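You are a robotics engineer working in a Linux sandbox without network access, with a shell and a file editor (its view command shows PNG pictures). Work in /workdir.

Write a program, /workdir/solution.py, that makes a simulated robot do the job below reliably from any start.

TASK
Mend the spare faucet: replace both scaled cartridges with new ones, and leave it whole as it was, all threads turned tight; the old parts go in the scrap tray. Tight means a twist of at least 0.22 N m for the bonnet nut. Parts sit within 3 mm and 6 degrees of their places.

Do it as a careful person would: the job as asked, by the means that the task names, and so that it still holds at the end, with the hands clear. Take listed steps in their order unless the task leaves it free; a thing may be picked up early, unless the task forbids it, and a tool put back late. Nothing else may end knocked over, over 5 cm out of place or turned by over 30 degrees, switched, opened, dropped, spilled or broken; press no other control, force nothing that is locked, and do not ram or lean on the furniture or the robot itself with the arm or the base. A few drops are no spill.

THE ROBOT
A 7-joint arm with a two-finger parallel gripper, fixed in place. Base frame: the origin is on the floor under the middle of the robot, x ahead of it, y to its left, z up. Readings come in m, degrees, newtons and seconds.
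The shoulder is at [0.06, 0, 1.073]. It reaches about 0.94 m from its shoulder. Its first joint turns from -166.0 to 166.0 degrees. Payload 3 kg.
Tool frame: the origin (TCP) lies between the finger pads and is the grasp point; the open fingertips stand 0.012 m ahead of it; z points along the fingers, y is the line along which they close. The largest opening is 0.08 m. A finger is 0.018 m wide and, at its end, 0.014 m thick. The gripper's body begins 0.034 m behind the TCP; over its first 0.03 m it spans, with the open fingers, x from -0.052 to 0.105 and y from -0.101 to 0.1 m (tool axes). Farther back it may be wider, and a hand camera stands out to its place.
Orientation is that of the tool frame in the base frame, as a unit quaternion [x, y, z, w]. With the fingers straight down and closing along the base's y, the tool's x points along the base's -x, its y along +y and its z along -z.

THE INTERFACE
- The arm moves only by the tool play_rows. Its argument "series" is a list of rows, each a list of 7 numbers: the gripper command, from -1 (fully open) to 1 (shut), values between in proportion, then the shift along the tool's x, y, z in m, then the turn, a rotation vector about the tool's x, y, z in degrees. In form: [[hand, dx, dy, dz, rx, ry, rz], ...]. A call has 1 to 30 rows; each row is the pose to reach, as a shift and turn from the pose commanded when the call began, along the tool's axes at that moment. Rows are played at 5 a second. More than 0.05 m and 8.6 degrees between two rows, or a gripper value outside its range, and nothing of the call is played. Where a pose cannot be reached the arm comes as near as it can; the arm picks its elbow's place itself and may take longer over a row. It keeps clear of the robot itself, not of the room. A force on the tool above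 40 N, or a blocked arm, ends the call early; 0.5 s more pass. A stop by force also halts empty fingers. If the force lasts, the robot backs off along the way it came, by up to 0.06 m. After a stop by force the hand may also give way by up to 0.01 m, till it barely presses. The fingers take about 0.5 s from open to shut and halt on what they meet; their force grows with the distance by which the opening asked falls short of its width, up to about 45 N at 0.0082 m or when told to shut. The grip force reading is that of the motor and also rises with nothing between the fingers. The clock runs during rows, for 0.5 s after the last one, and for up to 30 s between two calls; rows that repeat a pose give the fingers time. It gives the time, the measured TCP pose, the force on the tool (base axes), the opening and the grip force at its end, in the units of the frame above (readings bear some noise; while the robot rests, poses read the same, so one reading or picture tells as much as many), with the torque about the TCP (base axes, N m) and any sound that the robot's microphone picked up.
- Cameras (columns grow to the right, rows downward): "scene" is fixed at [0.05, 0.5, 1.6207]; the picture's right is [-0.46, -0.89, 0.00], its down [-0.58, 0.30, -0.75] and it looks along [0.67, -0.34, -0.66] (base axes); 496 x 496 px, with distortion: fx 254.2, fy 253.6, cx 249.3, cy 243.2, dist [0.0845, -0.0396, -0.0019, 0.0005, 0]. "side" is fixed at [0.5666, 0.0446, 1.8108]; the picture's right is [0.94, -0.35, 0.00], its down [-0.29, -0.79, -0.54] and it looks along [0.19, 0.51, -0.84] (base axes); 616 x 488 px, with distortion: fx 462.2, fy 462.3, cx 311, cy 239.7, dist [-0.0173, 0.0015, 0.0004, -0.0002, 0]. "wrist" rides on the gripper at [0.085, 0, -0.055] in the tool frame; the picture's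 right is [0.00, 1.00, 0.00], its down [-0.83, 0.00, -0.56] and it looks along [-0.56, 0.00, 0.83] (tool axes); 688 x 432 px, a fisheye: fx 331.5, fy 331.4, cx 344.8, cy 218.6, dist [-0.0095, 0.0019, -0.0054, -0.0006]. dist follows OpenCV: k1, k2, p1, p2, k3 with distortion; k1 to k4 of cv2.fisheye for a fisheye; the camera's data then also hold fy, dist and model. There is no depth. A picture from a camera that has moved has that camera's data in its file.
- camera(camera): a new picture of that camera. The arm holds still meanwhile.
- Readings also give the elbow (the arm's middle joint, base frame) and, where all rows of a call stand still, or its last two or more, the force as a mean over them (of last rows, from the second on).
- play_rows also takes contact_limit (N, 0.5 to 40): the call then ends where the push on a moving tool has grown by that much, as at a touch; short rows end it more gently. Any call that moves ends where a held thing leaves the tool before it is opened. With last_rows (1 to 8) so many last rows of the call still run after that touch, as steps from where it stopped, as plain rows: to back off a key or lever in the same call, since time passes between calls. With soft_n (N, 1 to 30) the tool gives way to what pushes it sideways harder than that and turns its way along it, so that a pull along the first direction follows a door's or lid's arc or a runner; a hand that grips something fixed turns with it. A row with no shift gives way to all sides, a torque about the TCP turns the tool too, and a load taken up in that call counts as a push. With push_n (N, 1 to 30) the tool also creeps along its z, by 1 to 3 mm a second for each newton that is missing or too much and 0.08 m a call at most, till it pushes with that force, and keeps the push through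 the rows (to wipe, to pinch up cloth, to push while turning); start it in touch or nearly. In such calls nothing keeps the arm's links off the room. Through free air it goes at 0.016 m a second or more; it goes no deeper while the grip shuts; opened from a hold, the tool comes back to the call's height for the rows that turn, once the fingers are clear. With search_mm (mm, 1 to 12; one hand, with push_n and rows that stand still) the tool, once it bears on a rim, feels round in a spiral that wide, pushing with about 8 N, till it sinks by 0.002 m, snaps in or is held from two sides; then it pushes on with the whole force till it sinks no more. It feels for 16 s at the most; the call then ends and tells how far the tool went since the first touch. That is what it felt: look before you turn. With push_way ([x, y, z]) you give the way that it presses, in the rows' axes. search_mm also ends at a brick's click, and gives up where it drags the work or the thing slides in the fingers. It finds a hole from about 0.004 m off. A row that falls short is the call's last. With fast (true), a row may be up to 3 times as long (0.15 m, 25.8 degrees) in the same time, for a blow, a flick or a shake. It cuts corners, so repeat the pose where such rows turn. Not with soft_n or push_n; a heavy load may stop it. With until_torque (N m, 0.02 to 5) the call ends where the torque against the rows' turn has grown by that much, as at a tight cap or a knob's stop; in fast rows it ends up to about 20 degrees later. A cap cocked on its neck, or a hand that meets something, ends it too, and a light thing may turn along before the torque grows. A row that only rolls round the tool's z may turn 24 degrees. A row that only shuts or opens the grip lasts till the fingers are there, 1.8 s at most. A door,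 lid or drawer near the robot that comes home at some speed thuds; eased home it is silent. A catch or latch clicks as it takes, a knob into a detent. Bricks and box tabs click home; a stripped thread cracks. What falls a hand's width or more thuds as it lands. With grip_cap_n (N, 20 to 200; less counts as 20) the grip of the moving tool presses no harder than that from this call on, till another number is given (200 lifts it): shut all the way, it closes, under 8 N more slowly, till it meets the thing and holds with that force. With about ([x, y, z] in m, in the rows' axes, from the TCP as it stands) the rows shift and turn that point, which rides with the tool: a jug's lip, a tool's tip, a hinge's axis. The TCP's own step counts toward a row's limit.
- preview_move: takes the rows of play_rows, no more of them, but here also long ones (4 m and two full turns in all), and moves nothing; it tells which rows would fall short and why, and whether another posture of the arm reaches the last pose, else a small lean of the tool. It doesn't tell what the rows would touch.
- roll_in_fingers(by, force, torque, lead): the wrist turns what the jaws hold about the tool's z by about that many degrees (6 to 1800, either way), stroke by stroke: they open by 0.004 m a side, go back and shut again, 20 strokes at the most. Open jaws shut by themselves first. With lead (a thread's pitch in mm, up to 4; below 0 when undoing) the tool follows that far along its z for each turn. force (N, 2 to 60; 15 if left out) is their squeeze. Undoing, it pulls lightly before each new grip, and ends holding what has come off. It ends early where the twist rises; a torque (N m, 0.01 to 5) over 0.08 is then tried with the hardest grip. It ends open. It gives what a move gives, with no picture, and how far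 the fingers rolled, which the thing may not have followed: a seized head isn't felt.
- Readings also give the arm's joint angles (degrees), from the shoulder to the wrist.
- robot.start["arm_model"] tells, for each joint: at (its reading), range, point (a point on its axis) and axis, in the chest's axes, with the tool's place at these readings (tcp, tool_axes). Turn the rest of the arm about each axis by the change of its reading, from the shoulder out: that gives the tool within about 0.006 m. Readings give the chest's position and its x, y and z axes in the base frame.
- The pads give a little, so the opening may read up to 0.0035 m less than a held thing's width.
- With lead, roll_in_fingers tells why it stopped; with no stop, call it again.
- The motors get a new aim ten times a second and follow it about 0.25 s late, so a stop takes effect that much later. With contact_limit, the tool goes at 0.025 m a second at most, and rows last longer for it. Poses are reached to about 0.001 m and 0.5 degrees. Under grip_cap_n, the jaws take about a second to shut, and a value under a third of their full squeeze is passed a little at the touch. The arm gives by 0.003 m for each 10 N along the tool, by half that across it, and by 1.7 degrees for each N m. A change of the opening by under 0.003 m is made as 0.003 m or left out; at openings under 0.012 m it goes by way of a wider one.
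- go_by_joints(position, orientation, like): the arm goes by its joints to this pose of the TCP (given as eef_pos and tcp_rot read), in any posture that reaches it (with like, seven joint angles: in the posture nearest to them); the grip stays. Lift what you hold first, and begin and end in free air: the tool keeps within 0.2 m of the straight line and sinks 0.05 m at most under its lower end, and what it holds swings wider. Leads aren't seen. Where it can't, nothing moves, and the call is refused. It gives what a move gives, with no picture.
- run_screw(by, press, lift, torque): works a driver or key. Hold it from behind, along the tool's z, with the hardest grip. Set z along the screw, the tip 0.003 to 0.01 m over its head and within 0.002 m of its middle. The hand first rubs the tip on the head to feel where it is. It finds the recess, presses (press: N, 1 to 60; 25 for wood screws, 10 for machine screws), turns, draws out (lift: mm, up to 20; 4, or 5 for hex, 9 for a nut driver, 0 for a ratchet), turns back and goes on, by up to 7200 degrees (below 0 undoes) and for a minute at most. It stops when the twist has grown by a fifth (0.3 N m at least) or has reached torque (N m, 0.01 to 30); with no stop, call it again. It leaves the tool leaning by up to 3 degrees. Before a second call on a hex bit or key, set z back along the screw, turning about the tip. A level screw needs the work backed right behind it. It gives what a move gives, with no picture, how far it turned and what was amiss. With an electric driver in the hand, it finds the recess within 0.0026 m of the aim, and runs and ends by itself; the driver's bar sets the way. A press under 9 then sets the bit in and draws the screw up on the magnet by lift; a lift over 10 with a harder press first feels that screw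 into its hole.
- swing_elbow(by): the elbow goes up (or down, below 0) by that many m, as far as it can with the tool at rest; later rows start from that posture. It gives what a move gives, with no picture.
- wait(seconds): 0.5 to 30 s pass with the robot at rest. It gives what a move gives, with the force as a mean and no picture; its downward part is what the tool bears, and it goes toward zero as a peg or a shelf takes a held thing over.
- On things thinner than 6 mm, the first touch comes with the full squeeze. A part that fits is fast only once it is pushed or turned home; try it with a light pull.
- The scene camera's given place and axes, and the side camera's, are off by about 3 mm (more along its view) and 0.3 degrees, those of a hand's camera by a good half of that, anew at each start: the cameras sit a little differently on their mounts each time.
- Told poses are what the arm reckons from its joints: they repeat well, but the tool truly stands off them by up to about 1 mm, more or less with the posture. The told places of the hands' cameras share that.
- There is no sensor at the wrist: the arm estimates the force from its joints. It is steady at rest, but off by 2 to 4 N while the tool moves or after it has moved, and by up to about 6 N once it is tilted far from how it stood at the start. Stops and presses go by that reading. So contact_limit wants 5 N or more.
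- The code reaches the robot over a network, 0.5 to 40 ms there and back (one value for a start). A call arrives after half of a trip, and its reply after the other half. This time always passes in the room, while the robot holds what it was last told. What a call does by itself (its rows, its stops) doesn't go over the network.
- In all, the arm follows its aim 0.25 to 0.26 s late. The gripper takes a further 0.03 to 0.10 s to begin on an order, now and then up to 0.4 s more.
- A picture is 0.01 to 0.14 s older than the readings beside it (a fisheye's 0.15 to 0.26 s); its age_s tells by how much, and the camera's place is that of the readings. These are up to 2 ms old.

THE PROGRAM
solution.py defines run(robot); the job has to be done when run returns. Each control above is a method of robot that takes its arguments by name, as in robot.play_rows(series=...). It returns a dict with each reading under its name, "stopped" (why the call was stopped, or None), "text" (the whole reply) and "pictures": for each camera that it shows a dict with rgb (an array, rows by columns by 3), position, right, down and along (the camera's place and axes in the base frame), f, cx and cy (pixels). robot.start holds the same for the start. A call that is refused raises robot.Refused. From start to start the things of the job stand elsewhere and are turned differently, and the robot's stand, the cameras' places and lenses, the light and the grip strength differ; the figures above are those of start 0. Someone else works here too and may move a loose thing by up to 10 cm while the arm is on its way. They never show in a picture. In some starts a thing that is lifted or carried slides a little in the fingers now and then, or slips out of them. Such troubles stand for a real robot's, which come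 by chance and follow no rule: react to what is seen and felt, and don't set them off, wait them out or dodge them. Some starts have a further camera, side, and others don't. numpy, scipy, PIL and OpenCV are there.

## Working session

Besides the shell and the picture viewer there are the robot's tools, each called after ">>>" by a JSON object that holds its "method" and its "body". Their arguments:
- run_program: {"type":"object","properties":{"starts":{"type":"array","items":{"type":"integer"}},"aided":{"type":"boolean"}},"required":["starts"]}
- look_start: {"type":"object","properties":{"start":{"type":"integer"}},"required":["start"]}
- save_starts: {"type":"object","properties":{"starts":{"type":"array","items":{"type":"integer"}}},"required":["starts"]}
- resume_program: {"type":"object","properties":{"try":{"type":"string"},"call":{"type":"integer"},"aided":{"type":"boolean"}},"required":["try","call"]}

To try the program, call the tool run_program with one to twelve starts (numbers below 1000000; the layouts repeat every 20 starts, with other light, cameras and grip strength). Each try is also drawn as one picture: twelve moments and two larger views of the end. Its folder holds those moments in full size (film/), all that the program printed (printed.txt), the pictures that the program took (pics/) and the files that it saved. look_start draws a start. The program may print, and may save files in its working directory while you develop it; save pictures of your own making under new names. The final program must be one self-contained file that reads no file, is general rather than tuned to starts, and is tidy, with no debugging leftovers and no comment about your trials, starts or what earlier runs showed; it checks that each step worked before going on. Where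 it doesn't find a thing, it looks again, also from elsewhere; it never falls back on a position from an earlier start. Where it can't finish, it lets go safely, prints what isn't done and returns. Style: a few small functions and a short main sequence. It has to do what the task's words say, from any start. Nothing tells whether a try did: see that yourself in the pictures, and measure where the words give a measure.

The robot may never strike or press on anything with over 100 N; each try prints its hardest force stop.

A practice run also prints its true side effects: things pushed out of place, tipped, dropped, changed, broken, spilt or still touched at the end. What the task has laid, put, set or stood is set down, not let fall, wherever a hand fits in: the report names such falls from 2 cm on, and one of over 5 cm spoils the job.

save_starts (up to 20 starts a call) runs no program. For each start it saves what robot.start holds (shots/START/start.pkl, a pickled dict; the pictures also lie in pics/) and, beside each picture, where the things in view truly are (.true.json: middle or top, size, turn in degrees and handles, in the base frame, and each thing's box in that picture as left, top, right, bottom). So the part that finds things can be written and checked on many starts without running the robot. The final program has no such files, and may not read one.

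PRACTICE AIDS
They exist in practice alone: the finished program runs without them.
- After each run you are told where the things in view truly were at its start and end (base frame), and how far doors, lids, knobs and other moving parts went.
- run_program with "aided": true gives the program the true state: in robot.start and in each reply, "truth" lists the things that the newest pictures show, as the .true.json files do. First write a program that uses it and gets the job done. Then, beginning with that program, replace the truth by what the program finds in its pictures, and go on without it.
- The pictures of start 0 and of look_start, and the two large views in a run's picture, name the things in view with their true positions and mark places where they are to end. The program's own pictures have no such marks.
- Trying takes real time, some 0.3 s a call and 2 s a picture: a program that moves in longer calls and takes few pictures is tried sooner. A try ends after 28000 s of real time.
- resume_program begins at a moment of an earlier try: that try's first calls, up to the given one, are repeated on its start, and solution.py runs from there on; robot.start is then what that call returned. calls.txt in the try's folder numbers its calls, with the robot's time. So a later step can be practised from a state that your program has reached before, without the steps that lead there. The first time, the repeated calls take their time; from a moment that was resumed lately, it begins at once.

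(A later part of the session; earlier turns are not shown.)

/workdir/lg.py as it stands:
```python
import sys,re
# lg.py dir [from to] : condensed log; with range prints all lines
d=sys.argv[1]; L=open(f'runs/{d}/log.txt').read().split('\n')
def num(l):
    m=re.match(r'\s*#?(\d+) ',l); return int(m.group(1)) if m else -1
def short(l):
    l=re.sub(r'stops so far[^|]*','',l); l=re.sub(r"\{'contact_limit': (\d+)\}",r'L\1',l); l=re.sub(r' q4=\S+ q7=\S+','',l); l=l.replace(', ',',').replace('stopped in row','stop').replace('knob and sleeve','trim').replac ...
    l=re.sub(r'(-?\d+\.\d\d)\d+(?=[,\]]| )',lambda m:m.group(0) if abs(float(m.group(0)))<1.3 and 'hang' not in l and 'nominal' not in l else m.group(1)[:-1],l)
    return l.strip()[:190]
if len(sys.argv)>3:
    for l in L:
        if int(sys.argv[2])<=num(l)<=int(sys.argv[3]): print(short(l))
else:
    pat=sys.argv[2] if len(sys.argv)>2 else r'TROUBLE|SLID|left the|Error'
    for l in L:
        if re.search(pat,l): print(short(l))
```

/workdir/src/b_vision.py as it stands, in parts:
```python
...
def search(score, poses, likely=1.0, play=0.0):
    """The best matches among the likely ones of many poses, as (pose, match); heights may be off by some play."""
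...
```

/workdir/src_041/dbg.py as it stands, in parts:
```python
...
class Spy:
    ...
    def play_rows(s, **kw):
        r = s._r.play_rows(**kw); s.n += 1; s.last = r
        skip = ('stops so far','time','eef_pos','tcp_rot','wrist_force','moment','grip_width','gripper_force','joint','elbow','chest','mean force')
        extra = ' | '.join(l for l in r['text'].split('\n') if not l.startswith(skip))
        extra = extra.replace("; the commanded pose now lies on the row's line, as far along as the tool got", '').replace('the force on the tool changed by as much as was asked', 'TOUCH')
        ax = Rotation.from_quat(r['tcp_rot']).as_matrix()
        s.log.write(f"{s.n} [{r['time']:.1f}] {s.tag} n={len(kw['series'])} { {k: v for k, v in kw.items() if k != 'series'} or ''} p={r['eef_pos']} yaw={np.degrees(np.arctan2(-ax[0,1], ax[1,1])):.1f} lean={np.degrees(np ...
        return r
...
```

```bash
cd /workdir && for s in 5 10 15 2; do echo "=== $s"; python3 lg.py 042_start$s 'TROUBLE|DROPPED|GAVE|SHIFTED|found|grip bonnet|spot bonnet|hazard|SLID' | cut -c1-230 | head -36; done
```

```text
=== 5
#47 [73] SHIFTED hot trim park
#47 [73] grip bonnet nut [0.5216,0.4743,0.9437,33.7,0.0] 2 part [0.5216,0.4743,0.9177,0.0,0.0]
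#48 [74] hazard 0.0117
#89 [156] spot bonnet nut [0.6225,0.355,0.8597,150.3,-0.0332] room 4 t0
#90 [163] DROPPED set bonnet [0.6242,0.3557,1.0072]
#90 [163] TROUBLE set bonnet nut the part slipped out of the fingers
#117 [194] found bonnet nut [0.6267,0.4092,0.8619,213.0,90.0,0.7649] [0.6287,0.409,0.8597,33.0,90.0,0.5792] [0.631,0.412,0.8597,0.0,0.0,0.4311] [0.6297,0.411,0.8627,0.0,180.0,0.4202]
#117 [194] grip bonnet nut [0.6207,0.4113,0.8845,-57.0,5.0] 3 part [0.6267,0.4092,0.8597,213.0,90.0]
#118 [213] hazard 0.0758
#125 [228] TROUBLE grasp bonnet nut the fingers did not get down to the bonnet nut
#152 [260] found bonnet nut [0.6272,0.4095,0.8612,212.25,90.0,0.7685] [0.628,0.41,0.8597,212.5,90.0,0.7615] [0.629,0.409,0.8586,32.25,90.0,0.5845] [0.6302,0.4112,0.8608,0.0,0.0,0.4361]
#152 [260] grip bonnet nut [0.623,0.4068,0.8845,212.25,5.0] 2 part [0.6272,0.4095,0.8597,212.25,90.0]
#153 [277] hazard 0.0122
#161 [287] spot bonnet nut [0.4125,0.5275,0.8597,181.9,5.0] room 3 t90
#161 [287] hazard 0.2121
#168 [307] SHIFTED bonnet nut park
#169 [308] hazard 0.1474
#193 [358] SHIFTED scaled scrap
#219 [402] SHIFTED new push_on
#219 [402] grip bonnet nut [0.4075,0.5273,0.8788,182.1,45.0] 4 part [0.4125,0.5275,0.8597,182.1,90.0]
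#223 [411] TROUBLE grasp bonnet nut the bonnet nut is not where it was
#251 [445] found bonnet nut [0.4475,0.4818,0.8623,88.5,90.0,0.5004] [0.452,0.482,0.8597,265.5,90.0,0.4389] [0.4515,0.4873,0.8589,0.0,180.0,0.2824] [0.451,0.482,0.8601,161.25,90.0,0.2426]
#251 [445] grip bonnet nut [0.4484,0.4881,0.8775,223.5,-5.0] 0 part [0.4475,0.4818,0.8597,88.5,90.0]
#251 [445] TROUBLE grasp bonnet nut the hand has no room at the bonnet nut
#278 [494] found bonnet nut [0.4479,0.4829,0.8597,88.5,90.0,0.5183] [0.4475,0.482,0.8627,88.5,90.0,0.5179] [0.4522,0.482,0.8597,265.5,90.0,0.451] [0.4517,0.4875,0.8586,0.0,180.0,0.2968]
#278 [494] grip bonnet nut [0.4487,0.4892,0.8775,223.5,-5.0] 0 part [0.4479,0.4829,0.8597,88.5,90.0]
#278 [494] TROUBLE grasp bonnet nut the hand has no room at the bonnet nut
#305 [543] found bonnet nut [0.448,0.4829,0.8597,88.5,90.0,0.5195] [0.4477,0.4823,0.8616,88.5,90.0,0.5051] [0.4527,0.483,0.8578,265.5,90.0,0.4621] [0.4505,0.484,0.8638,0.0,180.0,0.2906]
#305 [543] grip bonnet nut [0.4489,0.4893,0.8775,223.5,-5.0] 0 part [0.448,0.4829,0.8597,88.5,90.0]
#305 [543] TROUBLE grasp bonnet nut the hand has no room at the bonnet nut
#305 [543] GAVE UP bonnet nut screw_on
=== 10
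#49 [74] SHIFTED hot trim park
#49 [74] grip bonnet nut [0.5968,0.5375,0.9433,30.0,0.0] 2 part [0.5968,0.5375,0.9173,0.0,0.0]
#91 [155] spot bonnet nut [0.705,0.46,0.8593,150.2,-0.502] room 3 t0
#92 [160] DROPPED set bonnet [0.6443,0.503,1.0122]
#92 [160] TROUBLE set bonnet nut the part slipped out of the fingers
#119 [196] found bonnet nut [0.7122,0.447,0.8593,0.0,0.0,1.0047] [0.7122,0.447,0.8597,0.0,180.0,0.7213] [0.71,0.447,0.8567,348.75,90.0,0.5677] [0.71,0.447,0.8567,-11.25,90.0,0.5677]
#119 [196] grip bonnet nut [0.7122,0.447,0.8853,50.0,0.0] 3 part [0.7122,0.447,0.8593,0.0,0.0]
#128 [225] spot bonnet nut [0.705,0.4525,0.8593,49.7,0.0482] room 4 t0
#134 [233] SHIFTED bonnet nut park
#159 [280] SHIFTED scaled scrap
#162 [287] TROUBLE grasp new the new is not where it was
#189 [322] found new [0.7208,0.5453,0.8574,26.25,90.0,0.3893] [0.6895,0.529,0.8608,210.0,90.0,0.2853] [0.7088,0.4355,0.8642,267.0,90.0,0.2644] [0.696,0.5335,0.8593,0.0,0.0,0.2263]
#238 [424] hazard 0.0103
#253 [452] SHIFTED new push_on
#253 [452] grip bonnet nut [0.705,0.4525,0.8853,49.7,0.0] 4 part [0.705,0.4525,0.8593,49.7,0.0]
#265 [476] DROPPED offer bonnet [0.5984,0.5379,1.0284]
#265 [476] TROUBLE offer bonnet nut the part slipped out of the fingers
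#292 [511] found bonnet nut [0.8462,0.5643,0.8822,213.0,90.0,0.2796] [0.8462,0.5633,0.884,30.75,90.0,0.2483] [0.843,0.5663,0.8878,313.5,90.0,0.24] [0.8462,0.5668,0.8844,144.0,90.0,0.2318]
#309 [544] found bonnet nut [0.6342,0.3723,0.8878,348.75,90.0,0.1998] [0.633,0.3807,0.8915,77.25,90.0,0.1968] [0.8365,0.5623,0.8938,242.25,90.0,0.1829] [0.5996,0.5404,0.9117,0.0,0.0,0.1817]
#309 [544] TROUBLE recover the bonnet nut is nowhere to be seen
#336 [587] found bonnet nut [0.8452,0.564,0.8837,215.25,90.0,0.2823] [0.8462,0.5645,0.8833,34.5,90.0,0.2539] [0.846,0.566,0.8859,321.0,90.0,0.251] [0.832,0.5632,0.8937,219.75,90.0,0.2074]
#353 [620] found bonnet nut [0.516,0.1102,0.9075,9.0,90.0,0.3901] [0.516,0.1072,0.9053,190.5,90.0,0.3797] [0.8462,0.5603,0.8852,33.75,90.0,0.2644] [0.632,0.3807,0.8923,84.75,90.0,0.2024]
#353 [620] grip bonnet nut [0.5209,0.111,0.9261,9.0,55.0] 5 part [0.516,0.1102,0.9075,9.0,90.0]
#356 [647] grip bonnet nut [0.5343,0.1205,0.9261,22.0,55.0] 5 part [0.5296,0.1186,0.9075,22.0,90.0]
#359 [650] grip bonnet nut [0.5431,0.1338,0.9261,39.0,55.0] 5 part [0.5392,0.1307,0.9075,39.0,90.0]
#365 [659] TROUBLE grasp bonnet nut the fingers missed the bonnet nut
#392 [693] found bonnet nut [0.8457,0.5648,0.8837,216.75,90.0,0.2603] [0.8462,0.564,0.8837,36.0,90.0,0.2376] [0.8422,0.5648,0.8893,320.25,90.0,0.2119] [0.8315,0.571,0.8993,33.0,90.0,0.1741]
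#417 [726] found bonnet nut [0.4578,0.1197,0.857,316.5,90.0,0.239] [0.8387,0.5648,0.8904,120.0,90.0,0.23] [0.527,0.1214,0.9075,4.0,90.0,0.1918] [0.8272,0.5538,0.9034,4.5,90.0,0.1682]
#417 [726] TROUBLE recover the bonnet nut is nowhere to be seen
#417 [726] GAVE UP bonnet nut screw_on
=== 15
#48 [73] SHIFTED hot trim park
#48 [73] grip bonnet nut [0.5918,0.4193,0.9443,35.2,0.0] 2 part [0.5918,0.4193,0.9183,0.0,0.0]
#89 [154] spot bonnet nut [0.675,0.4975,0.8603,182.4,-0.1439] room 3 t0
#90 [162] DROPPED set bonnet [0.6707,0.4934,1.0239]
#90 [162] TROUBLE set bonnet nut the part slipped out of the fingers
#118 [195] found bonnet nut [0.6853,0.5082,0.8618,29.25,90.0,0.6098] [0.684,0.507,0.8622,208.5,90.0,0.4368] [0.6873,0.5127,0.8584,126.75,90.0,0.3736] [0.691,0.5127,0.8603,0.0,180.0,0.3563]
#118 [195] grip bonnet nut [0.6853,0.5082,0.8851,9.25,-5.0] 2 part [0.6853,0.5082,0.8603,29.25,90.0]
#129 [228] spot bonnet nut [0.4575,0.2125,0.8603,-50.2,-4.8] room 2 t90
#137 [249] SHIFTED bonnet nut park
#160 [292] SHIFTED scaled scrap
#186 [336] TROUBLE push the hand was held up on its way
#213 [366] found new [0.5933,0.4189,0.9059,0.0,0.0,0.262] [0.4658,0.5762,0.8663,0.0,0.0,0.1792] [0.5945,0.4171,0.9224,0.0,0.0,0.1791] [0.9368,0.2225,0.8603,0.0,0.0,0.1705]
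#258 [456] SHIFTED new push_on
#258 [456] grip bonnet nut [0.4575,0.2125,0.8789,-70.47,25.0] 4 part [0.4575,0.2125,0.8603,-50.47,90.0]
#268 [473] SLID
#268 [473] spot bonnet nut [0.4725,0.235,0.8603,93.4,-31.0] room 3 t0
#275 [489] grip bonnet nut [0.473,0.226,0.8863,68.5,0.0] 5 part [0.473,0.226,0.8603,93.5,0.0]
#278 [492] grip bonnet nut [0.4771,0.2099,0.8863,83.5,0.0] 4 part [0.4771,0.2099,0.8603,93.5,0.0]
#288 [507] DROPPED offer bonnet [0.5312,0.3083,1.0178]
#288 [507] TROUBLE offer bonnet nut the part slipped out of the fingers
#315 [537] found bonnet nut [0.5175,0.3085,0.8625,0.0,180.0,0.5276] [0.5182,0.3085,0.8625,0.0,0.0,0.3994] [0.522,0.3065,0.858,267.75,90.0,0.3672] [0.5197,0.3048,0.8599,76.5,90.0,0.3013]
#315 [537] grip bonnet nut [0.5175,0.3085,0.8863,83.5,0.0] 0 part [0.5175,0.3085,0.8603,0.0,180.0]
#315 [537] TROUBLE grasp bonnet nut the hand has no room at the bonnet nut
#342 [583] found bonnet nut [0.5172,0.3093,0.8603,0.0,180.0,0.5585] [0.5177,0.3085,0.8633,0.0,180.0,0.5076] [0.52,0.3098,0.8558,0.0,0.0,0.4096] [0.5215,0.3065,0.8588,267.75,90.0,0.3788]
#342 [583] grip bonnet nut [0.5172,0.3093,0.8863,83.5,0.0] 0 part [0.5172,0.3093,0.8603,0.0,180.0]
#342 [583] TROUBLE grasp bonnet nut the hand has no room at the bonnet nut
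#369 [627] found bonnet nut [0.5174,0.3093,0.8603,0.0,180.0,0.5932] [0.5175,0.3085,0.8625,0.0,180.0,0.5198] [0.519,0.309,0.8588,0.0,0.0,0.4183] [0.5212,0.3068,0.8599,267.75,90.0,0.3574]
#369 [627] grip bonnet nut [0.5174,0.3093,0.8863,83.5,0.0] 0 part [0.5174,0.3093,0.8603,0.0,180.0]
#369 [627] TROUBLE grasp bonnet nut the hand has no room at the bonnet nut
#369 [627] GAVE UP bonnet nut screw_on
=== 2
#47 [70] SHIFTED hot trim park
#47 [70] grip bonnet nut [0.4933,0.5704,0.944,28.7,0.0] 2 part [0.4933,0.5704,0.918,0.0,0.0]
#88 [151] spot bonnet nut [0.3675,0.6025,0.86,58.9,-0.1643] room 3 t0
#89 [157] DROPPED set bonnet [0.3682,0.6028,1.0084]
#89 [157] TROUBLE set bonnet nut the part slipped out of the fingers
#116 [189] found bonnet nut [0.4015,0.5727,0.8615,0.0,180.0,0.5999] [0.4023,0.573,0.8592,0.0,0.0,0.4828] [0.4015,0.572,0.8547,57.0,90.0,0.4047] [0.4013,0.5702,0.8592,249.75,90.0,0.3594]
#133 [238] SHIFTED hot trim park
#133 [238] grip bonnet nut [0.4015,0.5727,0.886,148.7,40.0] 3 part [0.4015,0.5727,0.86,0.0,180.0]
#137 [246] TROUBLE grasp bonnet nut the bonnet nut is not where it was
#140 [249] hazard 0.2593
#165 [281] found bonnet nut [0.395,0.6342,0.8615,0.0,180.0,0.6928] [0.3953,0.6342,0.8607,0.0,0.0,0.4923] [0.3953,0.6322,0.8566,65.25,90.0,0.4466] [0.395,0.6315,0.8589,249.75,90.0,0.4052]
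#165 [281] grip bonnet nut [0.395,0.6342,0.886,188.7,-25.0] 3 part [0.395,0.6342,0.86,0.0,180.0]
#175 [310] spot bonnet nut [0.36,0.265,0.86,158.5,45.0] room 3 t-90
#175 [310] hazard 0.0358
#184 [331] SHIFTED bonnet nut park
#209 [378] SHIFTED scaled scrap
#235 [424] SHIFTED new push_on
#235 [424] grip bonnet nut [0.3539,0.2674,0.8786,158.7,-25.0] 4 part [0.3539,0.2674,0.86,338.7,90.0]
#239 [432] grip bonnet nut [0.3517,0.2663,0.8786,158.0,-25.0] 4 part [0.3471,0.2681,0.86,338.0,90.0]
#249 [444] spot bonnet nut [0.3675,0.6025,0.86,158.1,45.0] room 4 t0
#250 [448] TROUBLE set bonnet nut the part slipped out of the fingers
#278 [483] found bonnet nut [0.3334,0.2801,0.86,356.2,90.0,0.5812] [0.4946,0.5711,0.9154,0.0,0.0,0.1721] [0.4852,0.5528,0.9112,255.75,90.0,0.1663] [0.4837,0.553,0.9146,75.75,90.0,0.1258]
#278 [483] grip bonnet nut [0.338,0.2781,0.8848,156.2,-25.0] 4 part [0.3334,0.2801,0.86,356.2,90.0]
#281 [503] grip bonnet nut [0.3323,0.2903,0.8778,139.2,-15.0] 4 part [0.3285,0.2936,0.86,339.2,90.0]
#284 [506] grip bonnet nut [0.3141,0.2812,0.8778,139.7,-15.0] 4 part [0.3141,0.2812,0.86,339.7,90.0]
#290 [515] TROUBLE grasp bonnet nut the fingers missed the bonnet nut
#317 [549] found bonnet nut [0.3066,0.2725,0.86,358.0,90.0,0.5311] [0.4951,0.5711,0.9129,0.0,0.0,0.1697] [0.475,0.5525,0.921,24.75,90.0,0.1212] [0.4755,0.5498,0.9165,252.75,90.0,0.1208]
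#317 [549] grip bonnet nut [0.3066,0.2725,0.8778,178.0,-15.0] 4 part [0.3066,0.2725,0.86,358.0,90.0]
#324 [576] TROUBLE grasp bonnet nut the fingers missed the bonnet nut
#352 [611] found bonnet nut [0.3066,0.2776,0.86,358.2,90.0,0.5392] [0.4949,0.5714,0.9152,0.0,0.0,0.1826] [0.4897,0.5565,0.8985,0.0,0.0,0.1268] [0.484,0.5465,0.915,69.0,90.0,0.1095]
#352 [611] grip bonnet nut [0.3066,0.2776,0.8791,-21.7,35.0] 4 part [0.3066,0.2776,0.86,358.2,90.0]
#355 [634] grip bonnet nut [0.2994,0.2921,0.8786,20.7,25.0] 4 part [0.2994,0.2921,0.86,360.7,90.0]
#358 [640] grip bonnet nut [0.2844,0.3039,0.8786,8.7,25.0] 4 part [0.2844,0.3039,0.86,368.7,90.0]
#364 [648] TROUBLE grasp bonnet nut the fingers missed the bonnet nut
#364 [648] GAVE UP bonnet nut screw_on
```

```bash
cd /workdir && python3 lg.py 042_start15 160 188 | cut -c1-260 | head -60; cat src/g_survey.py
```

```text
160 [291.9] set scaled n=4  p=[0.5246,0.1214,0.9609] yaw=35.4 lean=0.0 F=[-1.7,0.0,0.5] Mz=-0.03 w=0.0208 gf=0.1
#160 [292] SHIFTED scaled scrap
#160 [292] grip new [0.5177,0.5428,0.9173,49.8,0.0] 5 part [0.5177,0.5428,0.8603,0.0,0.0]
161 [294.7] grasp new n=1  p=[0.5245,0.1214,0.9608] yaw=35.4 lean=0.0 F=[-1.7,-0.1,0.4] Mz=-0.04 w=0.0208 gf=0.0
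162 [299.8] grasp new n=22  p=[0.5189,0.5435,0.9945] yaw=49.7 lean=0.1 F=[-0.1,0.1,1.6] Mz=0.11 w=0.0208 gf=0.0
163 [301.5] grasp new n=6  p=[0.5171,0.5427,0.9573] yaw=49.7 lean=0.2 F=[-1.1,-1.5,0.6] Mz=0.04 w=0.0208 gf=0.0
#164 [302] see new [0.5169,0.5436,0.8603,0.0,0.0] moved [-0.8125,0.8125] match 0.5968 ERR [-0.1,-0.4,0.5] t0
165 [302.7] grasp new n=2 L12 p=[0.5172,0.5442,0.9492] yaw=50.2 lean=0.1 F=[0.5,0.1,1.5] Mz=0.02 w=0.0208 gf=0.1
166 [303.6] grasp new n=2 L12 p=[0.5163,0.543,0.9492] yaw=49.7 lean=-0.4 F=[0.4,0.0,1.5] Mz=0.12 w=0.0208 gf=0.1
167 [306.0] grasp new n=5 L8 p=[0.5173,0.5433,0.917] yaw=49.7 lean=0.2 F=[-1.1,-1.2,1.7] Mz=0.18 w=0.0208 gf=0.1
168 [307.0] grasp new n=1  p=[0.5172,0.5434,0.9169] yaw=49.7 lean=0.1 F=[0.5,0.0,-0.6] Mz=0.18 w=0.008 gf=37.7
169 [308.2] lift new n=2 L35 p=[0.5174,0.5433,0.9291] yaw=49.7 lean=0.1 F=[1.9,0.2,0.0] Mz=0.14 w=0.008 gf=37.9
170 [309.3] lift new n=3  p=[0.5171,0.5433,0.9488] yaw=49.7 lean=0.1 F=[-0.5,0.4,-0.7] Mz=0.05 w=0.008 gf=38.3
#171 [309] nominal [-0.0,0.0,22.3] 0.1 ERR [0.0,0.3,0.4] t0
#171 [309] hang new [-0.0,-0.25,-0.25] 0.4583
172 [312.5] offer new n=12  p=[0.5932,0.4191,1.0157] yaw=50.2 lean=0.1 F=[0.8,0.0,0.4] Mz=0.04 w=0.008 gf=38.2
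#173 [312] nominal [-0.0,0.0,22.3] 0.1 ERR [-0.7,-0.0,0.3] t0
#173 [312] hang new [0.1,-0.3,0.1] 0.5039
#173 [312] see valve body [0.5923,0.4186,0.9063,0.0,0.0] moved [-0.3125,-0.0625] match 0.6141
174 [313.8] offer new n=2 L12 p=[0.5924,0.4193,1.0033] yaw=49.7 lean=0.0 F=[0.5,-0.5,0.5] Mz=0.12 w=0.008 gf=38.0
175 [314.7] offer new n=2 L12 p=[0.5921,0.4186,1.0037] yaw=50.2 lean=0.5 F=[-0.4,-0.2,1.1] Mz=0.06 w=0.008 gf=38.0
176 [317.3] offer new n=6 L8 p=[0.5924,0.4192,0.9749] yaw=49.5 lean=-0.0 F=[0.6,0.0,-1.4] Mz=0.17 w=0.008 gf=38.0 stop 5: TOUCH
177 [318.9] offer new n=5 L8 p=[0.5926,0.4187,0.9744] yaw=50.1 lean=-0.2 F=[0.6,0.0,0.3] Mz=0.22 w=0.008 gf=37.9 stop 4: TOUCH
#177 [319] gap [0.3127,0.0522,11.5]
178 [324.4] push n=25 L22 p=[0.5925,0.4183,0.9626] yaw=50.1 lean=-0.2 F=[-2.1,0.3,13.7] Mz=0.34 w=0.0077 gf=38.2
179 [325.8] push n=1  p=[0.5925,0.4182,0.9625] yaw=50.1 lean=-0.2 F=[-0.3,0.2,0.3] Mz=0.38 w=0.0208 gf=0.1
180 [327.1] push n=4  p=[0.5929,0.4176,0.9947] yaw=50.1 lean=0.2 F=[0.2,-2.2,-0.2] Mz=0.23 w=0.0208 gf=0.0
181 [328.1] push n=2  p=[0.5921,0.4185,1.003] yaw=50.1 lean=-0.3 F=[0.3,0.1,0.7] Mz=0.14 w=0.0208 gf=0.0
182 [329.0] push n=1  p=[0.5921,0.4185,1.003] yaw=50.1 lean=-0.3 F=[0.3,0.0,0.6] Mz=0.11 w=0.0 gf=29.7
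183 [329.9] push n=2 L12 p=[0.592,0.4184,0.9978] yaw=50.1 lean=-0.3 F=[-0.4,-1.2,0.0] Mz=0.1 w=0.0 gf=29.4
184 [331.3] push n=3 L6 p=[0.5922,0.4185,0.9866] yaw=50.1 lean=-0.0 F=[-0.7,-0.8,3.1] Mz=0.07 w=0.0 gf=29.6 stop 2: TOUCH
185 [335.6] push n=25 L25 p=[0.5923,0.4189,0.9866] yaw=50.1 lean=0.0 F=[-0.8,-0.6,3.7] Mz=0.03 w=0.0 gf=29.4 stop 19: TOUCH
186 [336.4] push n=2  p=[0.5921,0.4189,0.9867] yaw=50.1 lean=0.1 F=[0.0,0.0,2.1] Mz=0.08 w=0.0 gf=0.1 stop 2: the force on the tool passed its limit at 40 N (the readings are from after the 
#186 [336] TROUBLE push the hand was held up on its way
187 [337.3] recover n=1  p=[0.592,0.4189,0.9865] yaw=50.1 lean=0.1 F=[-0.1,-0.3,1.0] Mz=0.08 w=0.013 gf=0.1
188 [338.6] recover n=4  p=[0.5919,0.4188,1.0269] yaw=50.1 lean=0.1 F=[0.4,0.1,-0.1] Mz=0.03 w=0.013 gf=0.1


# --------------------------------------------------------------- the survey

# Along the faucet, behind it and above its knobs (m), and the yaw from square to it.
HIGH = 8
HIGH_VANTAGES = np.array([(a, -0.13 + 0.06 * (i % 2), 0.24, 0) for i, a in enumerate(np.linspace(-0.22, 0.13, HIGH))])
LOW_VANTAGES = np.array([(0.02, -0.02, 0.1, 0), (-0.1, -0.02, 0.1, 90), (-0.03, -0.02, 0.1, 180), (-0.03, -0.03, 0.1, 135)])


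def first_sight(arm):
    """Roughly where the knobs are; looks from other places until they show."""
    views = [View(picture) for picture in arm.robot.start["pictures"].values()]
    for turn in (35, 10, 60, -20, -50, None):
        feet, match = find_knobs(views)
        if match > 0.4:
            return feet
        if turn is not None:
            arm.move(np.r_[SHOULDER - 0.45 * hand_axes(turn)[:, 0] + 0.17 * UP, turn, 0])
            views = [arm.look(), arm.look("scene")]
    raise Trouble("the faucet is nowhere to be seen")


def stations_for(feet, vantages):
    along = unit(feet[1] - feet[0])
    back = np.cross(along, UP)
    yaw = np.degrees(np.arctan2(back[1], back[0]))
    return [within_reach(np.r_[feet.mean(0) + a * along + b * back + (KNOB_HEIGHT + height) * UP, yaw + turn, 0])
            for a, b, height, turn in vantages]


def look_from(arm, stations, move):
    """A picture from each station, reached by a given way of moving."""
    arm.grip(0.08)
    views = []
    for station in stations:
        move(station)
        views.append(arm.look())
    return views


def feel_top(arm, place, force=0):
    """Set the shut fingers on a place and press; gives the height at which they bear."""
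    arm.grip(0)
    hover = np.r_[place + (FINGERTIP + 0.012) * UP, arm.yaw, 0]
    arm.settle(hover)
    touched = arm.go(hover - 0.032 * RISE, contact_limit=6)
    if touched and force:
        arm.press(0.012, force)
    height = arm.at[2] - FINGERTIP
    arm.move(hover + 0.005 * RISE)
    if not touched:
        raise Trouble("the fingers felt nothing where a part should be")
    return height


def survey(arm, feet, shift):
    """Calibrate the wrist camera on the knobs and chart the counter."""
    high = stations_for(feet, HIGH_VANTAGES + shift)
    views = look_from(arm, high, arm.move)
    feet, match = find_knobs(views[3:6])
    if match < 0.4:
        raise Trouble("the knobs are not to be seen from close by")
    low = stations_for(feet, LOW_VANTAGES)
    views += look_from(arm, low, arm.move)
    _, feet = calibrate(views, feet)
    top = feet[0] + KNOB_HEIGHT * UP
    arm.move(np.r_[top + 0.04 * UP, arm.yaw, 0])
    arm.mount, feet = calibrate(views, feet, feel_top(arm, top) - KNOB_HEIGHT)
    say('mount', arm.mount * 1000, feet, match, terr(KNOBS[0], feet[0]), terr(KNOBS[1], feet[1]))
    bench = Bench(feet, np.array(high + low), views)
    globals()['KEEP'] = dict(mount=arm.mount, feet=feet, stations=bench.stations, clutter=bench.clutter.astype(np.float16), bare=bench.bare, tray=bench.tray, new=[p.foot for p in bench.parts[8:]], panel=bench.panel.__dict__)  # DBG
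    return bench


def get_bearings(arm):
    """Survey the bench, from other places if something does not show."""
    feet = first_sight(arm)
    for shift in ((0, 0, 0, 0), (0, -0.04, 0.03, 0), (-0.03, 0.05, 0.02, 0)):
        try:
            return survey(arm, feet, shift)
        except Trouble as trouble:
            print(f"Looking again: {trouble}.")
            arm.move(np.r_[arm.at[:2], feet[0, 2] + 0.2, arm.yaw, 0])
    raise Trouble("the things of the job were not all found")
```

```bash
cd /workdir && grep -E '^(184|185|186) ' runs/042_start15/log.txt | cut -c1-700; echo; for f in runs/0{36,37,38,39,40,41,42}_*/log.txt; do grep -H -B2 'passed its limit' $f | grep -v '   #' | cut -c1-420; done | head -40; cat runs/042_start15/printed.txt | tail -5; ls runs/042_start15
```

```text
184 [331.3] push n=3 {'contact_limit': 6} p=[0.5922, 0.4185, 0.9866] yaw=50.1 lean=-0.0 F=[-0.7, -0.8, 3.1] Mz=0.07 w=0.0 gf=29.6 q4=93.7 q7=-7.8 stopped in row 2: TOUCH
185 [335.6] push n=25 {'contact_limit': 25} p=[0.5923, 0.4189, 0.9866] yaw=50.1 lean=0.0 F=[-0.8, -0.6, 3.7] Mz=0.03 w=0.0 gf=29.4 q4=93.4 q7=-7.9 stopped in row 19: TOUCH
186 [336.4] push n=2  p=[0.5921, 0.4189, 0.9867] yaw=50.1 lean=0.1 F=[0.0, 0.0, 2.1] Mz=0.08 w=0.0 gf=0.1 q4=93.4 q7=-7.9 stopped in row 2: the force on the tool passed its limit at 40 N (the readings are from after the stop); the commanded pose is now the measured one

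runs/036_start208/log.txt:643 [1070.7] screw n=1  p=[0.5021, 0.4296, 0.9455] yaw=113.0 lean=0.1 F=[-0.2, -0.1, 0.1] Mz=-0.07 w=0.0483 gf=0.0 q4=110.8 q7=-59.9 stopped in row 1: the force on the tool passed its limit at 40 N (the readings are from after the stop); the commanded pose is now the measured one
runs/038_start416/log.txt-329 [659.8] push n=22 {'contact_limit': 22} p=[0.582, 0.3821, 0.9668] yaw=58.9 lean=-26.0 F=[-3.6, -1.3, 21.7] Mz=-0.02 w=0.0079 gf=36.2 q4=122.2 q7=-34.5 
runs/038_start416/log.txt:330 [660.7] push n=2 {'contact_limit': 22} p=[0.5818, 0.3817, 0.9635] yaw=58.9 lean=-26.2 F=[-1.8, -1.0, 4.1] Mz=0.12 w=0.0079 gf=36.3 q4=122.5 q7=-34.8 stopped in row 1: the force on the tool passed its limit at 40 N (the readings are from after the stop); the commanded pose is now the measured one
runs/039_start421/log.txt-149 [299.6] push n=2 {'contact_limit': 12} p=[0.5802, 0.4302, 0.998] yaw=53.0 lean=-0.1 F=[0.3, -0.4, -0.2] Mz=0.12 w=0.0 gf=23.0 q4=93.3 q7=-7.4 
runs/039_start421/log.txt-150 [301.1] push n=3 {'contact_limit': 6} p=[0.5807, 0.4306, 0.986] yaw=53.0 lean=-0.1 F=[-0.5, -1.4, 2.4] Mz=0.18 w=0.0 gf=23.9 q4=93.9 q7=-7.2 stopped in row 2: TOUCH
runs/039_start421/log.txt:151 [305.2] push n=25 {'contact_limit': 30} p=[0.5807, 0.4308, 0.986] yaw=53.0 lean=-0.6 F=[-0.8, -0.4, 2.9] Mz=0.1 w=0.0 gf=0.0 q4=94.5 q7=-7.3 stopped in row 18: the force on the tool passed its limit at 40 N (the readings are from after the stop); the commanded pose is now the measured one
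runs/039_start430/log.txt-391 [775.8] push n=3 {'contact_limit': 6} p=[0.5889, 0.3887, 0.9863] yaw=44.3 lean=0.0 F=[-2.0, 0.7, -1.2] Mz=0.03 w=0.0 gf=21.3 q4=99.3 q7=-3.0 stopped in row 2: TOUCH
runs/039_start430/log.txt-392 [779.9] push n=25 {'contact_limit': 30} p=[0.5893, 0.3886, 0.9863] yaw=44.3 lean=-0.0 F=[-2.9, -0.6, 3.8] Mz=-0.09 w=0.0 gf=21.6 q4=99.1 q7=-3.2 stopped in row 18: TOUCH
runs/039_start430/log.txt:393 [780.7] push n=2  p=[0.589, 0.3887, 0.9865] yaw=44.3 lean=0.1 F=[-2.2, 0.9, 1.3] Mz=-0.11 w=0.0 gf=0.1 q4=99.2 q7=-3.2 stopped in row 2: the force on the tool passed its limit at 40 N (the readings are from after the stop); the commanded pose is now the measured one
runs/042_start15/log.txt-184 [331.3] push n=3 {'contact_limit': 6} p=[0.5922, 0.4185, 0.9866] yaw=50.1 lean=-0.0 F=[-0.7, -0.8, 3.1] Mz=0.07 w=0.0 gf=29.6 q4=93.7 q7=-7.8 stopped in row 2: TOUCH
runs/042_start15/log.txt-185 [335.6] push n=25 {'contact_limit': 25} p=[0.5923, 0.4189, 0.9866] yaw=50.1 lean=0.0 F=[-0.8, -0.6, 3.7] Mz=0.03 w=0.0 gf=29.4 q4=93.4 q7=-7.9 stopped in row 19: TOUCH
runs/042_start15/log.txt:186 [336.4] push n=2  p=[0.5921, 0.4189, 0.9867] yaw=50.1 lean=0.1 F=[0.0, 0.0, 2.1] Mz=0.08 w=0.0 gf=0.1 q4=93.4 q7=-7.9 stopped in row 2: the force on the tool passed its limit at 40 N (the readings are from after the stop); the commanded pose is now the measured one
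Not mended: the cold and the hot side, because the bonnet nut could not be dealt with.
cpu 137
calls.txt
film
film.png
keep.pkl
log.txt
pics
printed.txt
shots.pkl
solution.py
```

```bash
cd /workdir && python3 - <<'E'
import glob,re,collections
rows=[]
for f in sorted(glob.glob('runs/0[34]*_*/log.txt')):
    if int(f[5:8])<38: continue
    L=[l for l in open(f) if re.match(r'\d+ \[',l)]
    for i,l in enumerate(L[:-1]):
        if ' push n=25' in l and 'w=0.0 ' in l:
            z=lambda l: float(re.search(r'p=\[.*?, .*?, (.*?)\]',l).group(1))
            t=lambda l: float(re.search(r'\[(.*?)\]',l).group(1))
            F=lambda l: re.search(r'F=(\[.*?\])',l).group(1)
            m=re.search(r'row (\d+): (.{8})',l)
            lim=re.search(r"limit': (\d+)",l).group(1)
            rows.append((z(l)<0.992,int(lim),int(m.group(1)) if m else 99,f[5:-8],l.split()[0],round((z(l)-z(L[i-1]))*1000,1),F(L[i-1]),F(l),round(t(l)-t(L[i-1]),1),'STOP' if 'passed' in L[i+1] else '', 'STOP0' if 'passed' in l else ''))
rows.sort()
for k in (True,False):
    c=collections.Counter((r[1],r[2]) for r in rows if r[0]==k); print(k,sorted(c.items()))
for r in rows:
    if r[0] and r[1]==25: print(*r)
E
sed -n 183,188p runs/042_start15/calls.txt | cut -c1-300; cat runs/042_start15/printed.txt | head
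```

```text
True [((25, 99), 19), ((30, 18), 1), ((30, 99), 24)]
False [((25, 99), 6), ((30, 99), 24)]
True 25 99 040_start0 346 0.0 [-0.9, -1.0, 0.2] [-1.0, -1.1, 3.2] 4.5  
True 25 99 040_start1 217 0.2 [-0.5, -0.7, 0.6] [-2.3, -1.7, 3.9] 4.2  
True 25 99 040_start2 189 -4.8 [0.4, -0.1, 0.4] [0.5, -1.0, 2.6] 5.9  
True 25 99 040_start3 186 -2.8 [-0.1, -0.5, 2.5] [0.0, -1.4, 4.9] 5.2  
True 25 99 040_start4 195 0.0 [1.6, 0.3, 2.2] [-0.3, -0.8, 3.4] 4.2  
True 25 99 040_start5 188 0.1 [-0.8, -0.8, 0.3] [-2.8, -1.9, 4.1] 3.9  
True 25 99 040_start6 187 0.1 [0.6, -0.2, -1.1] [0.4, -1.0, 1.3] 4.5  
True 25 99 040_start7 188 -1.5 [0.6, 1.1, 2.4] [1.3, 1.4, 5.8] 4.4  
True 25 99 040_start8 188 0.1 [-0.2, 0.6, 1.4] [0.9, -1.1, 4.2] 4.9  
True 25 99 040_start9 187 0.0 [-1.0, -0.6, 1.5] [-1.4, -0.4, 3.7] 4.0  
True 25 99 042_start1 185 0.2 [-0.5, -0.9, 2.2] [-0.7, -2.1, 3.6] 4.4  
True 25 99 042_start10 252 -4.3 [-0.2, 1.0, 2.5] [-0.9, 0.7, 4.6] 5.8  
True 25 99 042_start11 203 -9.9 [1.2, -0.5, -0.4] [1.0, -0.6, 20.0] 5.5  
True 25 99 042_start12 185 0.0 [-0.4, -1.6, 2.7] [1.6, -0.3, 5.0] 4.5  
True 25 99 042_start15 185 0.0 [-0.7, -0.8, 3.1] [-0.8, -0.6, 3.7] 4.3 STOP 
True 25 99 042_start15 257 0.0 [-0.1, -2.4, 1.8] [-0.1, -0.6, 2.6] 4.3  
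True 25 99 042_start2 234 -2.1 [0.4, -0.6, -0.3] [-1.0, 0.7, 2.3] 4.8  
True 25 99 042_start5 218 -0.1 [-0.6, -0.8, 1.8] [-0.8, -1.4, 3.3] 4.0  
True 25 99 042_start6 221 -0.1 [0.6, -0.1, 1.4] [0.2, 0.5, 3.3] 4.6  
183 329.9 s play_rows
184 331.3 s play_rows
185 335.6 s play_rows
186 336.4 s play_rows
187 337.3 s play_rows
188 338.6 s play_rows
Not mended: the cold and the hot side, because the bonnet nut could not be dealt with.
cpu 137
```

```bash
cd /workdir && cat > solution.py <<'E'
def run(robot):
    print(robot.start['text'][:700])
    r = robot.play_rows(series=[[1, 0, 0, -0.0167, 0, 0, 0]] * 2)
    print(r['text'][:900])
E
```

```text
(no output)
```

>>> {"method": "resume_program", "body": {"try": "042_start15", "call": 185}}

```text
start 15: the program ran to its end; ended at 336 s after 1 calls; force stops 1, the hardest at 40 N; side effects: fc cartridge hot is still touched; picture: runs/043_start15/film.png
truly, at the start (base frame, m): spare faucet middle [0.561, 0.344, 0.919], turned -90.0 degrees; brass cartridge middle [0.517, 0.544, 0.894], turned 35.0 degrees; trim sleeve middle [0.592, 0.419, 0.928], turned -90.0 degrees; brass cartridge middle [0.466, 0.582, 0.894], turned -33.0 degrees; trim sleeve middle [0.591, 0.269, 0.928], turned -90.0 degrees; hot knob middle [0.592, 0.419, 0.968], turned -90.0 degrees; cold knob middle [0.591, 0.269, 0.968], turned -90.0 degrees; scrap tray top [0.517, 0.126, 0.864], turned -84.0 degrees; scrap tray middle [0.517, 0.126, 0.872], turned -84.0 degrees
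truly, at the end (base frame, m): spare faucet middle [0.562, 0.344, 0.919], turned -90.0 degrees; brass cartridge middle [0.593, 0.419, 0.94], turned 39.0 degrees; trim sleeve middle [0.48, 0.474, 0.882], turned -90.0 degrees; brass cartridge middle [0.466, 0.582, 0.894], turned -33.0 degrees; trim sleeve middle [0.591, 0.269, 0.928], turned -90.0 degrees; bonnet nut middle [0.454, 0.217, 0.877], turned -141.0 degrees; hot knob middle [0.48, 0.475, 0.921], turned -90.0 degrees; cold knob middle [0.591, 0.269, 0.968], turned -90.0 degrees; scaled cartridge middle [0.525, 0.121, 0.898], turned -88.0 degrees; scrap tray top [0.517, 0.126, 0.864], turned -84.0 degrees; cartridge holder middle [0.605, 0.545, 0.871], turned -90.0 degrees; vitamin tablet middle [0.726, 0.474, 0.867], turned -90.0 degrees; vitamin tablet middle [0.726, 0.502, 0.867], turned -90.0 degrees; tablet dish middle [0.741, 0.5, 0.868], turned -90.0 degrees; calcium tablet middle [0.754, 0.474, 0.867], turned -90.0 degrees; vitamin tablet middle [0.726, 0.53, 0.867], turned -90.0 degrees
truly, parts that move: tablet press lever turns from 0 (shut) to 95 (open) degrees: 95 at the start, 95 to 95 on the way, 95 at the end; saturday morning lid turns from 0 (shut) to 110 (open) degrees: -0 at the start, -0 to -0 on the way, -0 at the end; friday morning lid turns from 0 (shut) to 110 (open) degrees: -0 at the start, -0 to -0 on the way, -0 at the end; top right bench drawer slides from 0 (shut) to 359 (open) mm: 0 at the start, 0 to 0 on the way, 0 at the end; thursday morning lid turns from 0 (shut) to 110 (open) degrees: -0 at the start, -0 to -0 on the way, -0 at the end
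time: 335.6
eef_pos: [0.5925, 0.4188, 0.9864]
tcp_rot: [-0.423, 0.906, -0.001, 0.0]
wrist_force: [-0.8, -0.6, 3.7]
moment: [0.08, -0.15, 0.03]
grip_width: 0.0
gripper_force: 29.3
joint angles: [27.9, 27.5, 12.2, 93.4, -6.6, 59.8, -7.9]
elbow: [0.2441, 0.1169, 1.3159]
joints allow a turn about the tool's z of: [140.0, -220.0]
chest position: [0.0, -0.0001, 1.073]
chest axes: [[1.0, 0.0, 0.0001], [0.0, 1.0, 0.0001], [-0.0001, -0.0001, 1.0]]
stopped in row 19: the force on the tool changed by as much as was asked; the commanded pose now lies on the row's line, as far along as the tool got
time: 336.4
eef_pos: [0.5923, 0.4188, 0.9865]
tcp_rot: [-0.423, 0.906, 0.0, -0.001]
wrist_force: [0.0, 0.0, 2.1]
moment: [0.12, -0.17, 0.08]
grip_width: 0.0
gripper_force: 0.3
joint angles: [27.9, 27.5, 12.2, 93.4, -6.5, 59.9, -7.9]
elbow: [0.2441, 0.1169, 1.3159]
joints allow a turn about the tool's z of: [140.0, -220.0]
chest position: [0.0001, 0.0, 1.073]
chest axes: [[1.0, 0.0, 0.0], [0.0, 1.0, 0.0], [0.0, 0.0, 1.0]]
stops so far: 1, the hardest at 40 N
stopped in row 2: the force on the tool passed its limit at 40 N (the readings are from after the stop); the commanded pose is now the measured one
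```

```bash
cd /workdir && cat > solution.py <<'E'
def run(robot):
    def p(tag, r): print(tag, r['time'], r['eef_pos'], r['wrist_force'], r['grip_width'], r['gripper_force'], str(r['stopped'])[:70])
    p('hold', robot.play_rows(series=[[1, 0, 0, 0, 0, 0, 0]] * 2))
    for i in range(4):
        p('up1', robot.play_rows(series=[[1, 0, 0, -0.001, 0, 0, 0]] * 2))
    p('up', robot.play_rows(series=[[1, 0, 0, -0.0167, 0, 0, 0]] * 2))
E
```

```text
(no output)
```

>>> {"method": "resume_program", "body": {"try": "042_start15", "call": 185}}

```text
start 15: the program ran to its end; ended at 341 s after 6 calls; force stops 0; side effects: none; picture: runs/044_start15/film.png
truly, at the start (base frame, m): spare faucet middle [0.561, 0.344, 0.919], turned -90.0 degrees; brass cartridge middle [0.517, 0.544, 0.894], turned 35.0 degrees; trim sleeve middle [0.592, 0.419, 0.928], turned -90.0 degrees; brass cartridge middle [0.466, 0.582, 0.894], turned -33.0 degrees; trim sleeve middle [0.591, 0.269, 0.928], turned -90.0 degrees; hot knob middle [0.592, 0.419, 0.968], turned -90.0 degrees; cold knob middle [0.591, 0.269, 0.968], turned -90.0 degrees; scrap tray top [0.517, 0.126, 0.864], turned -84.0 degrees; scrap tray middle [0.517, 0.126, 0.872], turned -84.0 degrees
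truly, at the end (base frame, m): spare faucet middle [0.562, 0.344, 0.919], turned -90.0 degrees; brass cartridge middle [0.593, 0.419, 0.94], turned 39.0 degrees; trim sleeve middle [0.48, 0.474, 0.882], turned -90.0 degrees; brass cartridge middle [0.466, 0.582, 0.894], turned -33.0 degrees; trim sleeve middle [0.591, 0.269, 0.928], turned -90.0 degrees; bonnet nut middle [0.454, 0.217, 0.877], turned -141.0 degrees; hot knob middle [0.48, 0.475, 0.921], turned -90.0 degrees; cold knob middle [0.591, 0.269, 0.968], turned -90.0 degrees; scaled cartridge middle [0.525, 0.121, 0.898], turned -88.0 degrees; scrap tray top [0.517, 0.126, 0.864], turned -84.0 degrees; cartridge holder middle [0.605, 0.545, 0.871], turned -90.0 degrees; vitamin tablet middle [0.726, 0.474, 0.867], turned -90.0 degrees; vitamin tablet middle [0.726, 0.502, 0.867], turned -90.0 degrees; tablet dish middle [0.741, 0.5, 0.868], turned -90.0 degrees; calcium tablet middle [0.754, 0.474, 0.867], turned -90.0 degrees; vitamin tablet middle [0.726, 0.53, 0.867], turned -90.0 degrees
hold 336.5 [0.5925, 0.4188, 0.9864] [0.2, 0.0, 3.1] 0.0 29.7 None
up1 337.5 [0.5923, 0.4189, 0.9865] [-0.5, -0.2, 1.5] 0.0 29.0 None
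up1 338.4 [0.5923, 0.4188, 0.9877] [-0.6, -0.4, 0.4] 0.0 29.4 None
up1 339.3 [0.5923, 0.4189, 0.9889] [-0.9, -1.7, -0.5] 0.0 29.1 None
up1 340.3 [0.5923, 0.4188, 0.9898] [0.3, 0.1, 0.4] 0.0 29.7 None
up 341.2 [0.5921, 0.419, 1.0066] [0.3, -0.1, -0.2] 0.0 29.6 None
```

```bash
cd /workdir && cat > solution.py <<'E'
def run(robot):
    def p(tag, r): print(tag, r['time'], r['eef_pos'], r['wrist_force'], r['grip_width'], r['gripper_force'], str(r['stopped'])[:70])
    p('up', robot.play_rows(series=[[1, 0, 0, -d, 0, 0, 0] for d in (0.0033, 0.0067, 0.01, 0.0133, 0.0167, 0.0167)]))
E
```

```text
(no output)
```

>>> {"method": "resume_program", "body": {"try": "042_start15", "call": 185}}

```text
start 15: the program ran to its end; ended at 336 s after 1 calls; force stops 1, the hardest at 40 N; side effects: none; picture: runs/045_start15/film.png
truly, at the start (base frame, m): spare faucet middle [0.561, 0.344, 0.919], turned -90.0 degrees; brass cartridge middle [0.517, 0.544, 0.894], turned 35.0 degrees; trim sleeve middle [0.592, 0.419, 0.928], turned -90.0 degrees; brass cartridge middle [0.466, 0.582, 0.894], turned -33.0 degrees; trim sleeve middle [0.591, 0.269, 0.928], turned -90.0 degrees; hot knob middle [0.592, 0.419, 0.968], turned -90.0 degrees; cold knob middle [0.591, 0.269, 0.968], turned -90.0 degrees; scrap tray top [0.517, 0.126, 0.864], turned -84.0 degrees; scrap tray middle [0.517, 0.126, 0.872], turned -84.0 degrees
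truly, at the end (base frame, m): spare faucet middle [0.562, 0.344, 0.919], turned -90.0 degrees; brass cartridge middle [0.593, 0.419, 0.94], turned 39.0 degrees; trim sleeve middle [0.48, 0.474, 0.882], turned -90.0 degrees; brass cartridge middle [0.466, 0.582, 0.894], turned -33.0 degrees; trim sleeve middle [0.591, 0.269, 0.928], turned -90.0 degrees; bonnet nut middle [0.454, 0.217, 0.877], turned -141.0 degrees; hot knob middle [0.48, 0.475, 0.921], turned -90.0 degrees; cold knob middle [0.591, 0.269, 0.968], turned -90.0 degrees; scaled cartridge middle [0.525, 0.121, 0.898], turned -88.0 degrees; scrap tray top [0.517, 0.126, 0.864], turned -84.0 degrees; cartridge holder middle [0.605, 0.545, 0.871], turned -90.0 degrees; vitamin tablet middle [0.726, 0.474, 0.867], turned -90.0 degrees; vitamin tablet middle [0.726, 0.502, 0.867], turned -90.0 degrees; tablet dish middle [0.741, 0.5, 0.868], turned -90.0 degrees; calcium tablet middle [0.754, 0.474, 0.867], turned -90.0 degrees; vitamin tablet middle [0.726, 0.53, 0.867], turned -90.0 degrees
up 336.4 [0.5922, 0.4187, 0.9865] [0.3, 0.5, 0.6] 0.0 0.3 stopped in row 2: the force on the tool passed its limit at 40 N (the
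```

```bash
cd /workdir && cat > solution.py <<'E'
def run(robot):
    def p(tag, r): print(tag, r['time'], r['eef_pos'], r['wrist_force'], r['grip_width'], r['gripper_force'], str(r['stopped'])[:70])
    p('hold', robot.play_rows(series=[[1, 0, 0, 0, 0, 0, 0]] * 2))
    p('up', robot.play_rows(series=[[1, 0, 0, -0.0167, 0, 0, 0]] * 2))
    p('up', robot.play_rows(series=[[1, 0, 0, -0.0167, 0, 0, 0]] * 2))
E
```

```text
(no output)
```

>>> {"method": "resume_program", "body": {"try": "042_start15", "call": 185}}

```text
start 15: the program ran to its end; ended at 338 s after 3 calls; force stops 0; side effects: none; picture: runs/046_start15/film.png
truly, at the start (base frame, m): spare faucet middle [0.561, 0.344, 0.919], turned -90.0 degrees; brass cartridge middle [0.517, 0.544, 0.894], turned 35.0 degrees; trim sleeve middle [0.592, 0.419, 0.928], turned -90.0 degrees; brass cartridge middle [0.466, 0.582, 0.894], turned -33.0 degrees; trim sleeve middle [0.591, 0.269, 0.928], turned -90.0 degrees; hot knob middle [0.592, 0.419, 0.968], turned -90.0 degrees; cold knob middle [0.591, 0.269, 0.968], turned -90.0 degrees; scrap tray top [0.517, 0.126, 0.864], turned -84.0 degrees; scrap tray middle [0.517, 0.126, 0.872], turned -84.0 degrees
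truly, at the end (base frame, m): spare faucet middle [0.562, 0.344, 0.919], turned -90.0 degrees; brass cartridge middle [0.593, 0.419, 0.94], turned 39.0 degrees; trim sleeve middle [0.48, 0.474, 0.882], turned -90.0 degrees; brass cartridge middle [0.466, 0.582, 0.894], turned -33.0 degrees; trim sleeve middle [0.591, 0.269, 0.928], turned -90.0 degrees; bonnet nut middle [0.454, 0.217, 0.877], turned -141.0 degrees; hot knob middle [0.48, 0.475, 0.921], turned -90.0 degrees; cold knob middle [0.591, 0.269, 0.968], turned -90.0 degrees; scaled cartridge middle [0.525, 0.121, 0.898], turned -88.0 degrees; scrap tray top [0.517, 0.126, 0.864], turned -84.0 degrees; cartridge holder middle [0.605, 0.545, 0.871], turned -90.0 degrees; vitamin tablet middle [0.726, 0.474, 0.867], turned -90.0 degrees; vitamin tablet middle [0.726, 0.502, 0.867], turned -90.0 degrees; tablet dish middle [0.741, 0.5, 0.868], turned -90.0 degrees; calcium tablet middle [0.754, 0.474, 0.867], turned -90.0 degrees; vitamin tablet middle [0.726, 0.53, 0.867], turned -90.0 degrees
hold 336.5 [0.5925, 0.4188, 0.9864] [0.2, 0.0, 3.1] 0.0 29.7 None
up 337.5 [0.5917, 0.4188, 1.0027] [0.8, -0.4, 0.7] 0.0 29.6 None
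up 338.4 [0.5917, 0.4186, 1.0192] [0.5, -0.3, 0.3] 0.0 29.8 None
```

```bash
cd /workdir && cat > solution.py <<'E'
def run(robot):
    def p(tag, r): print(tag, r['time'], r['eef_pos'], r['wrist_force'], r['grip_width'], r['gripper_force'], str(r['stopped'])[:70])
    p('hold', robot.play_rows(series=[[1, 0, 0, 0, 0, 0, 0]]))
    p('up', robot.play_rows(series=[[1, 0, 0, -0.0167, 0, 0, 0]] * 2))
E
```

```text
(no output)
```

>>> {"method": "resume_program", "body": {"try": "042_start15", "call": 185}}

```text
start 15: the program ran to its end; ended at 337 s after 2 calls; force stops 0; side effects: none; picture: runs/047_start15/film.png
truly, at the start (base frame, m): spare faucet middle [0.561, 0.344, 0.919], turned -90.0 degrees; brass cartridge middle [0.517, 0.544, 0.894], turned 35.0 degrees; trim sleeve middle [0.592, 0.419, 0.928], turned -90.0 degrees; brass cartridge middle [0.466, 0.582, 0.894], turned -33.0 degrees; trim sleeve middle [0.591, 0.269, 0.928], turned -90.0 degrees; hot knob middle [0.592, 0.419, 0.968], turned -90.0 degrees; cold knob middle [0.591, 0.269, 0.968], turned -90.0 degrees; scrap tray top [0.517, 0.126, 0.864], turned -84.0 degrees; scrap tray middle [0.517, 0.126, 0.872], turned -84.0 degrees
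truly, at the end (base frame, m): spare faucet middle [0.562, 0.344, 0.919], turned -90.0 degrees; brass cartridge middle [0.593, 0.419, 0.94], turned 39.0 degrees; trim sleeve middle [0.48, 0.474, 0.882], turned -90.0 degrees; brass cartridge middle [0.466, 0.582, 0.894], turned -33.0 degrees; trim sleeve middle [0.591, 0.269, 0.928], turned -90.0 degrees; bonnet nut middle [0.454, 0.217, 0.877], turned -141.0 degrees; hot knob middle [0.48, 0.475, 0.921], turned -90.0 degrees; cold knob middle [0.591, 0.269, 0.968], turned -90.0 degrees; scaled cartridge middle [0.525, 0.121, 0.898], turned -88.0 degrees; scrap tray top [0.517, 0.126, 0.864], turned -84.0 degrees; cartridge holder middle [0.605, 0.545, 0.871], turned -90.0 degrees; vitamin tablet middle [0.726, 0.474, 0.867], turned -90.0 degrees; vitamin tablet middle [0.726, 0.502, 0.867], turned -90.0 degrees; tablet dish middle [0.741, 0.5, 0.868], turned -90.0 degrees; calcium tablet middle [0.754, 0.474, 0.867], turned -90.0 degrees; vitamin tablet middle [0.726, 0.53, 0.867], turned -90.0 degrees
hold 336.3 [0.5925, 0.4188, 0.9864] [0.1, 0.0, 3.1] 0.0 29.7 None
up 337.3 [0.5917, 0.4188, 1.0026] [0.8, -0.3, 1.6] 0.0 29.6 None
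```

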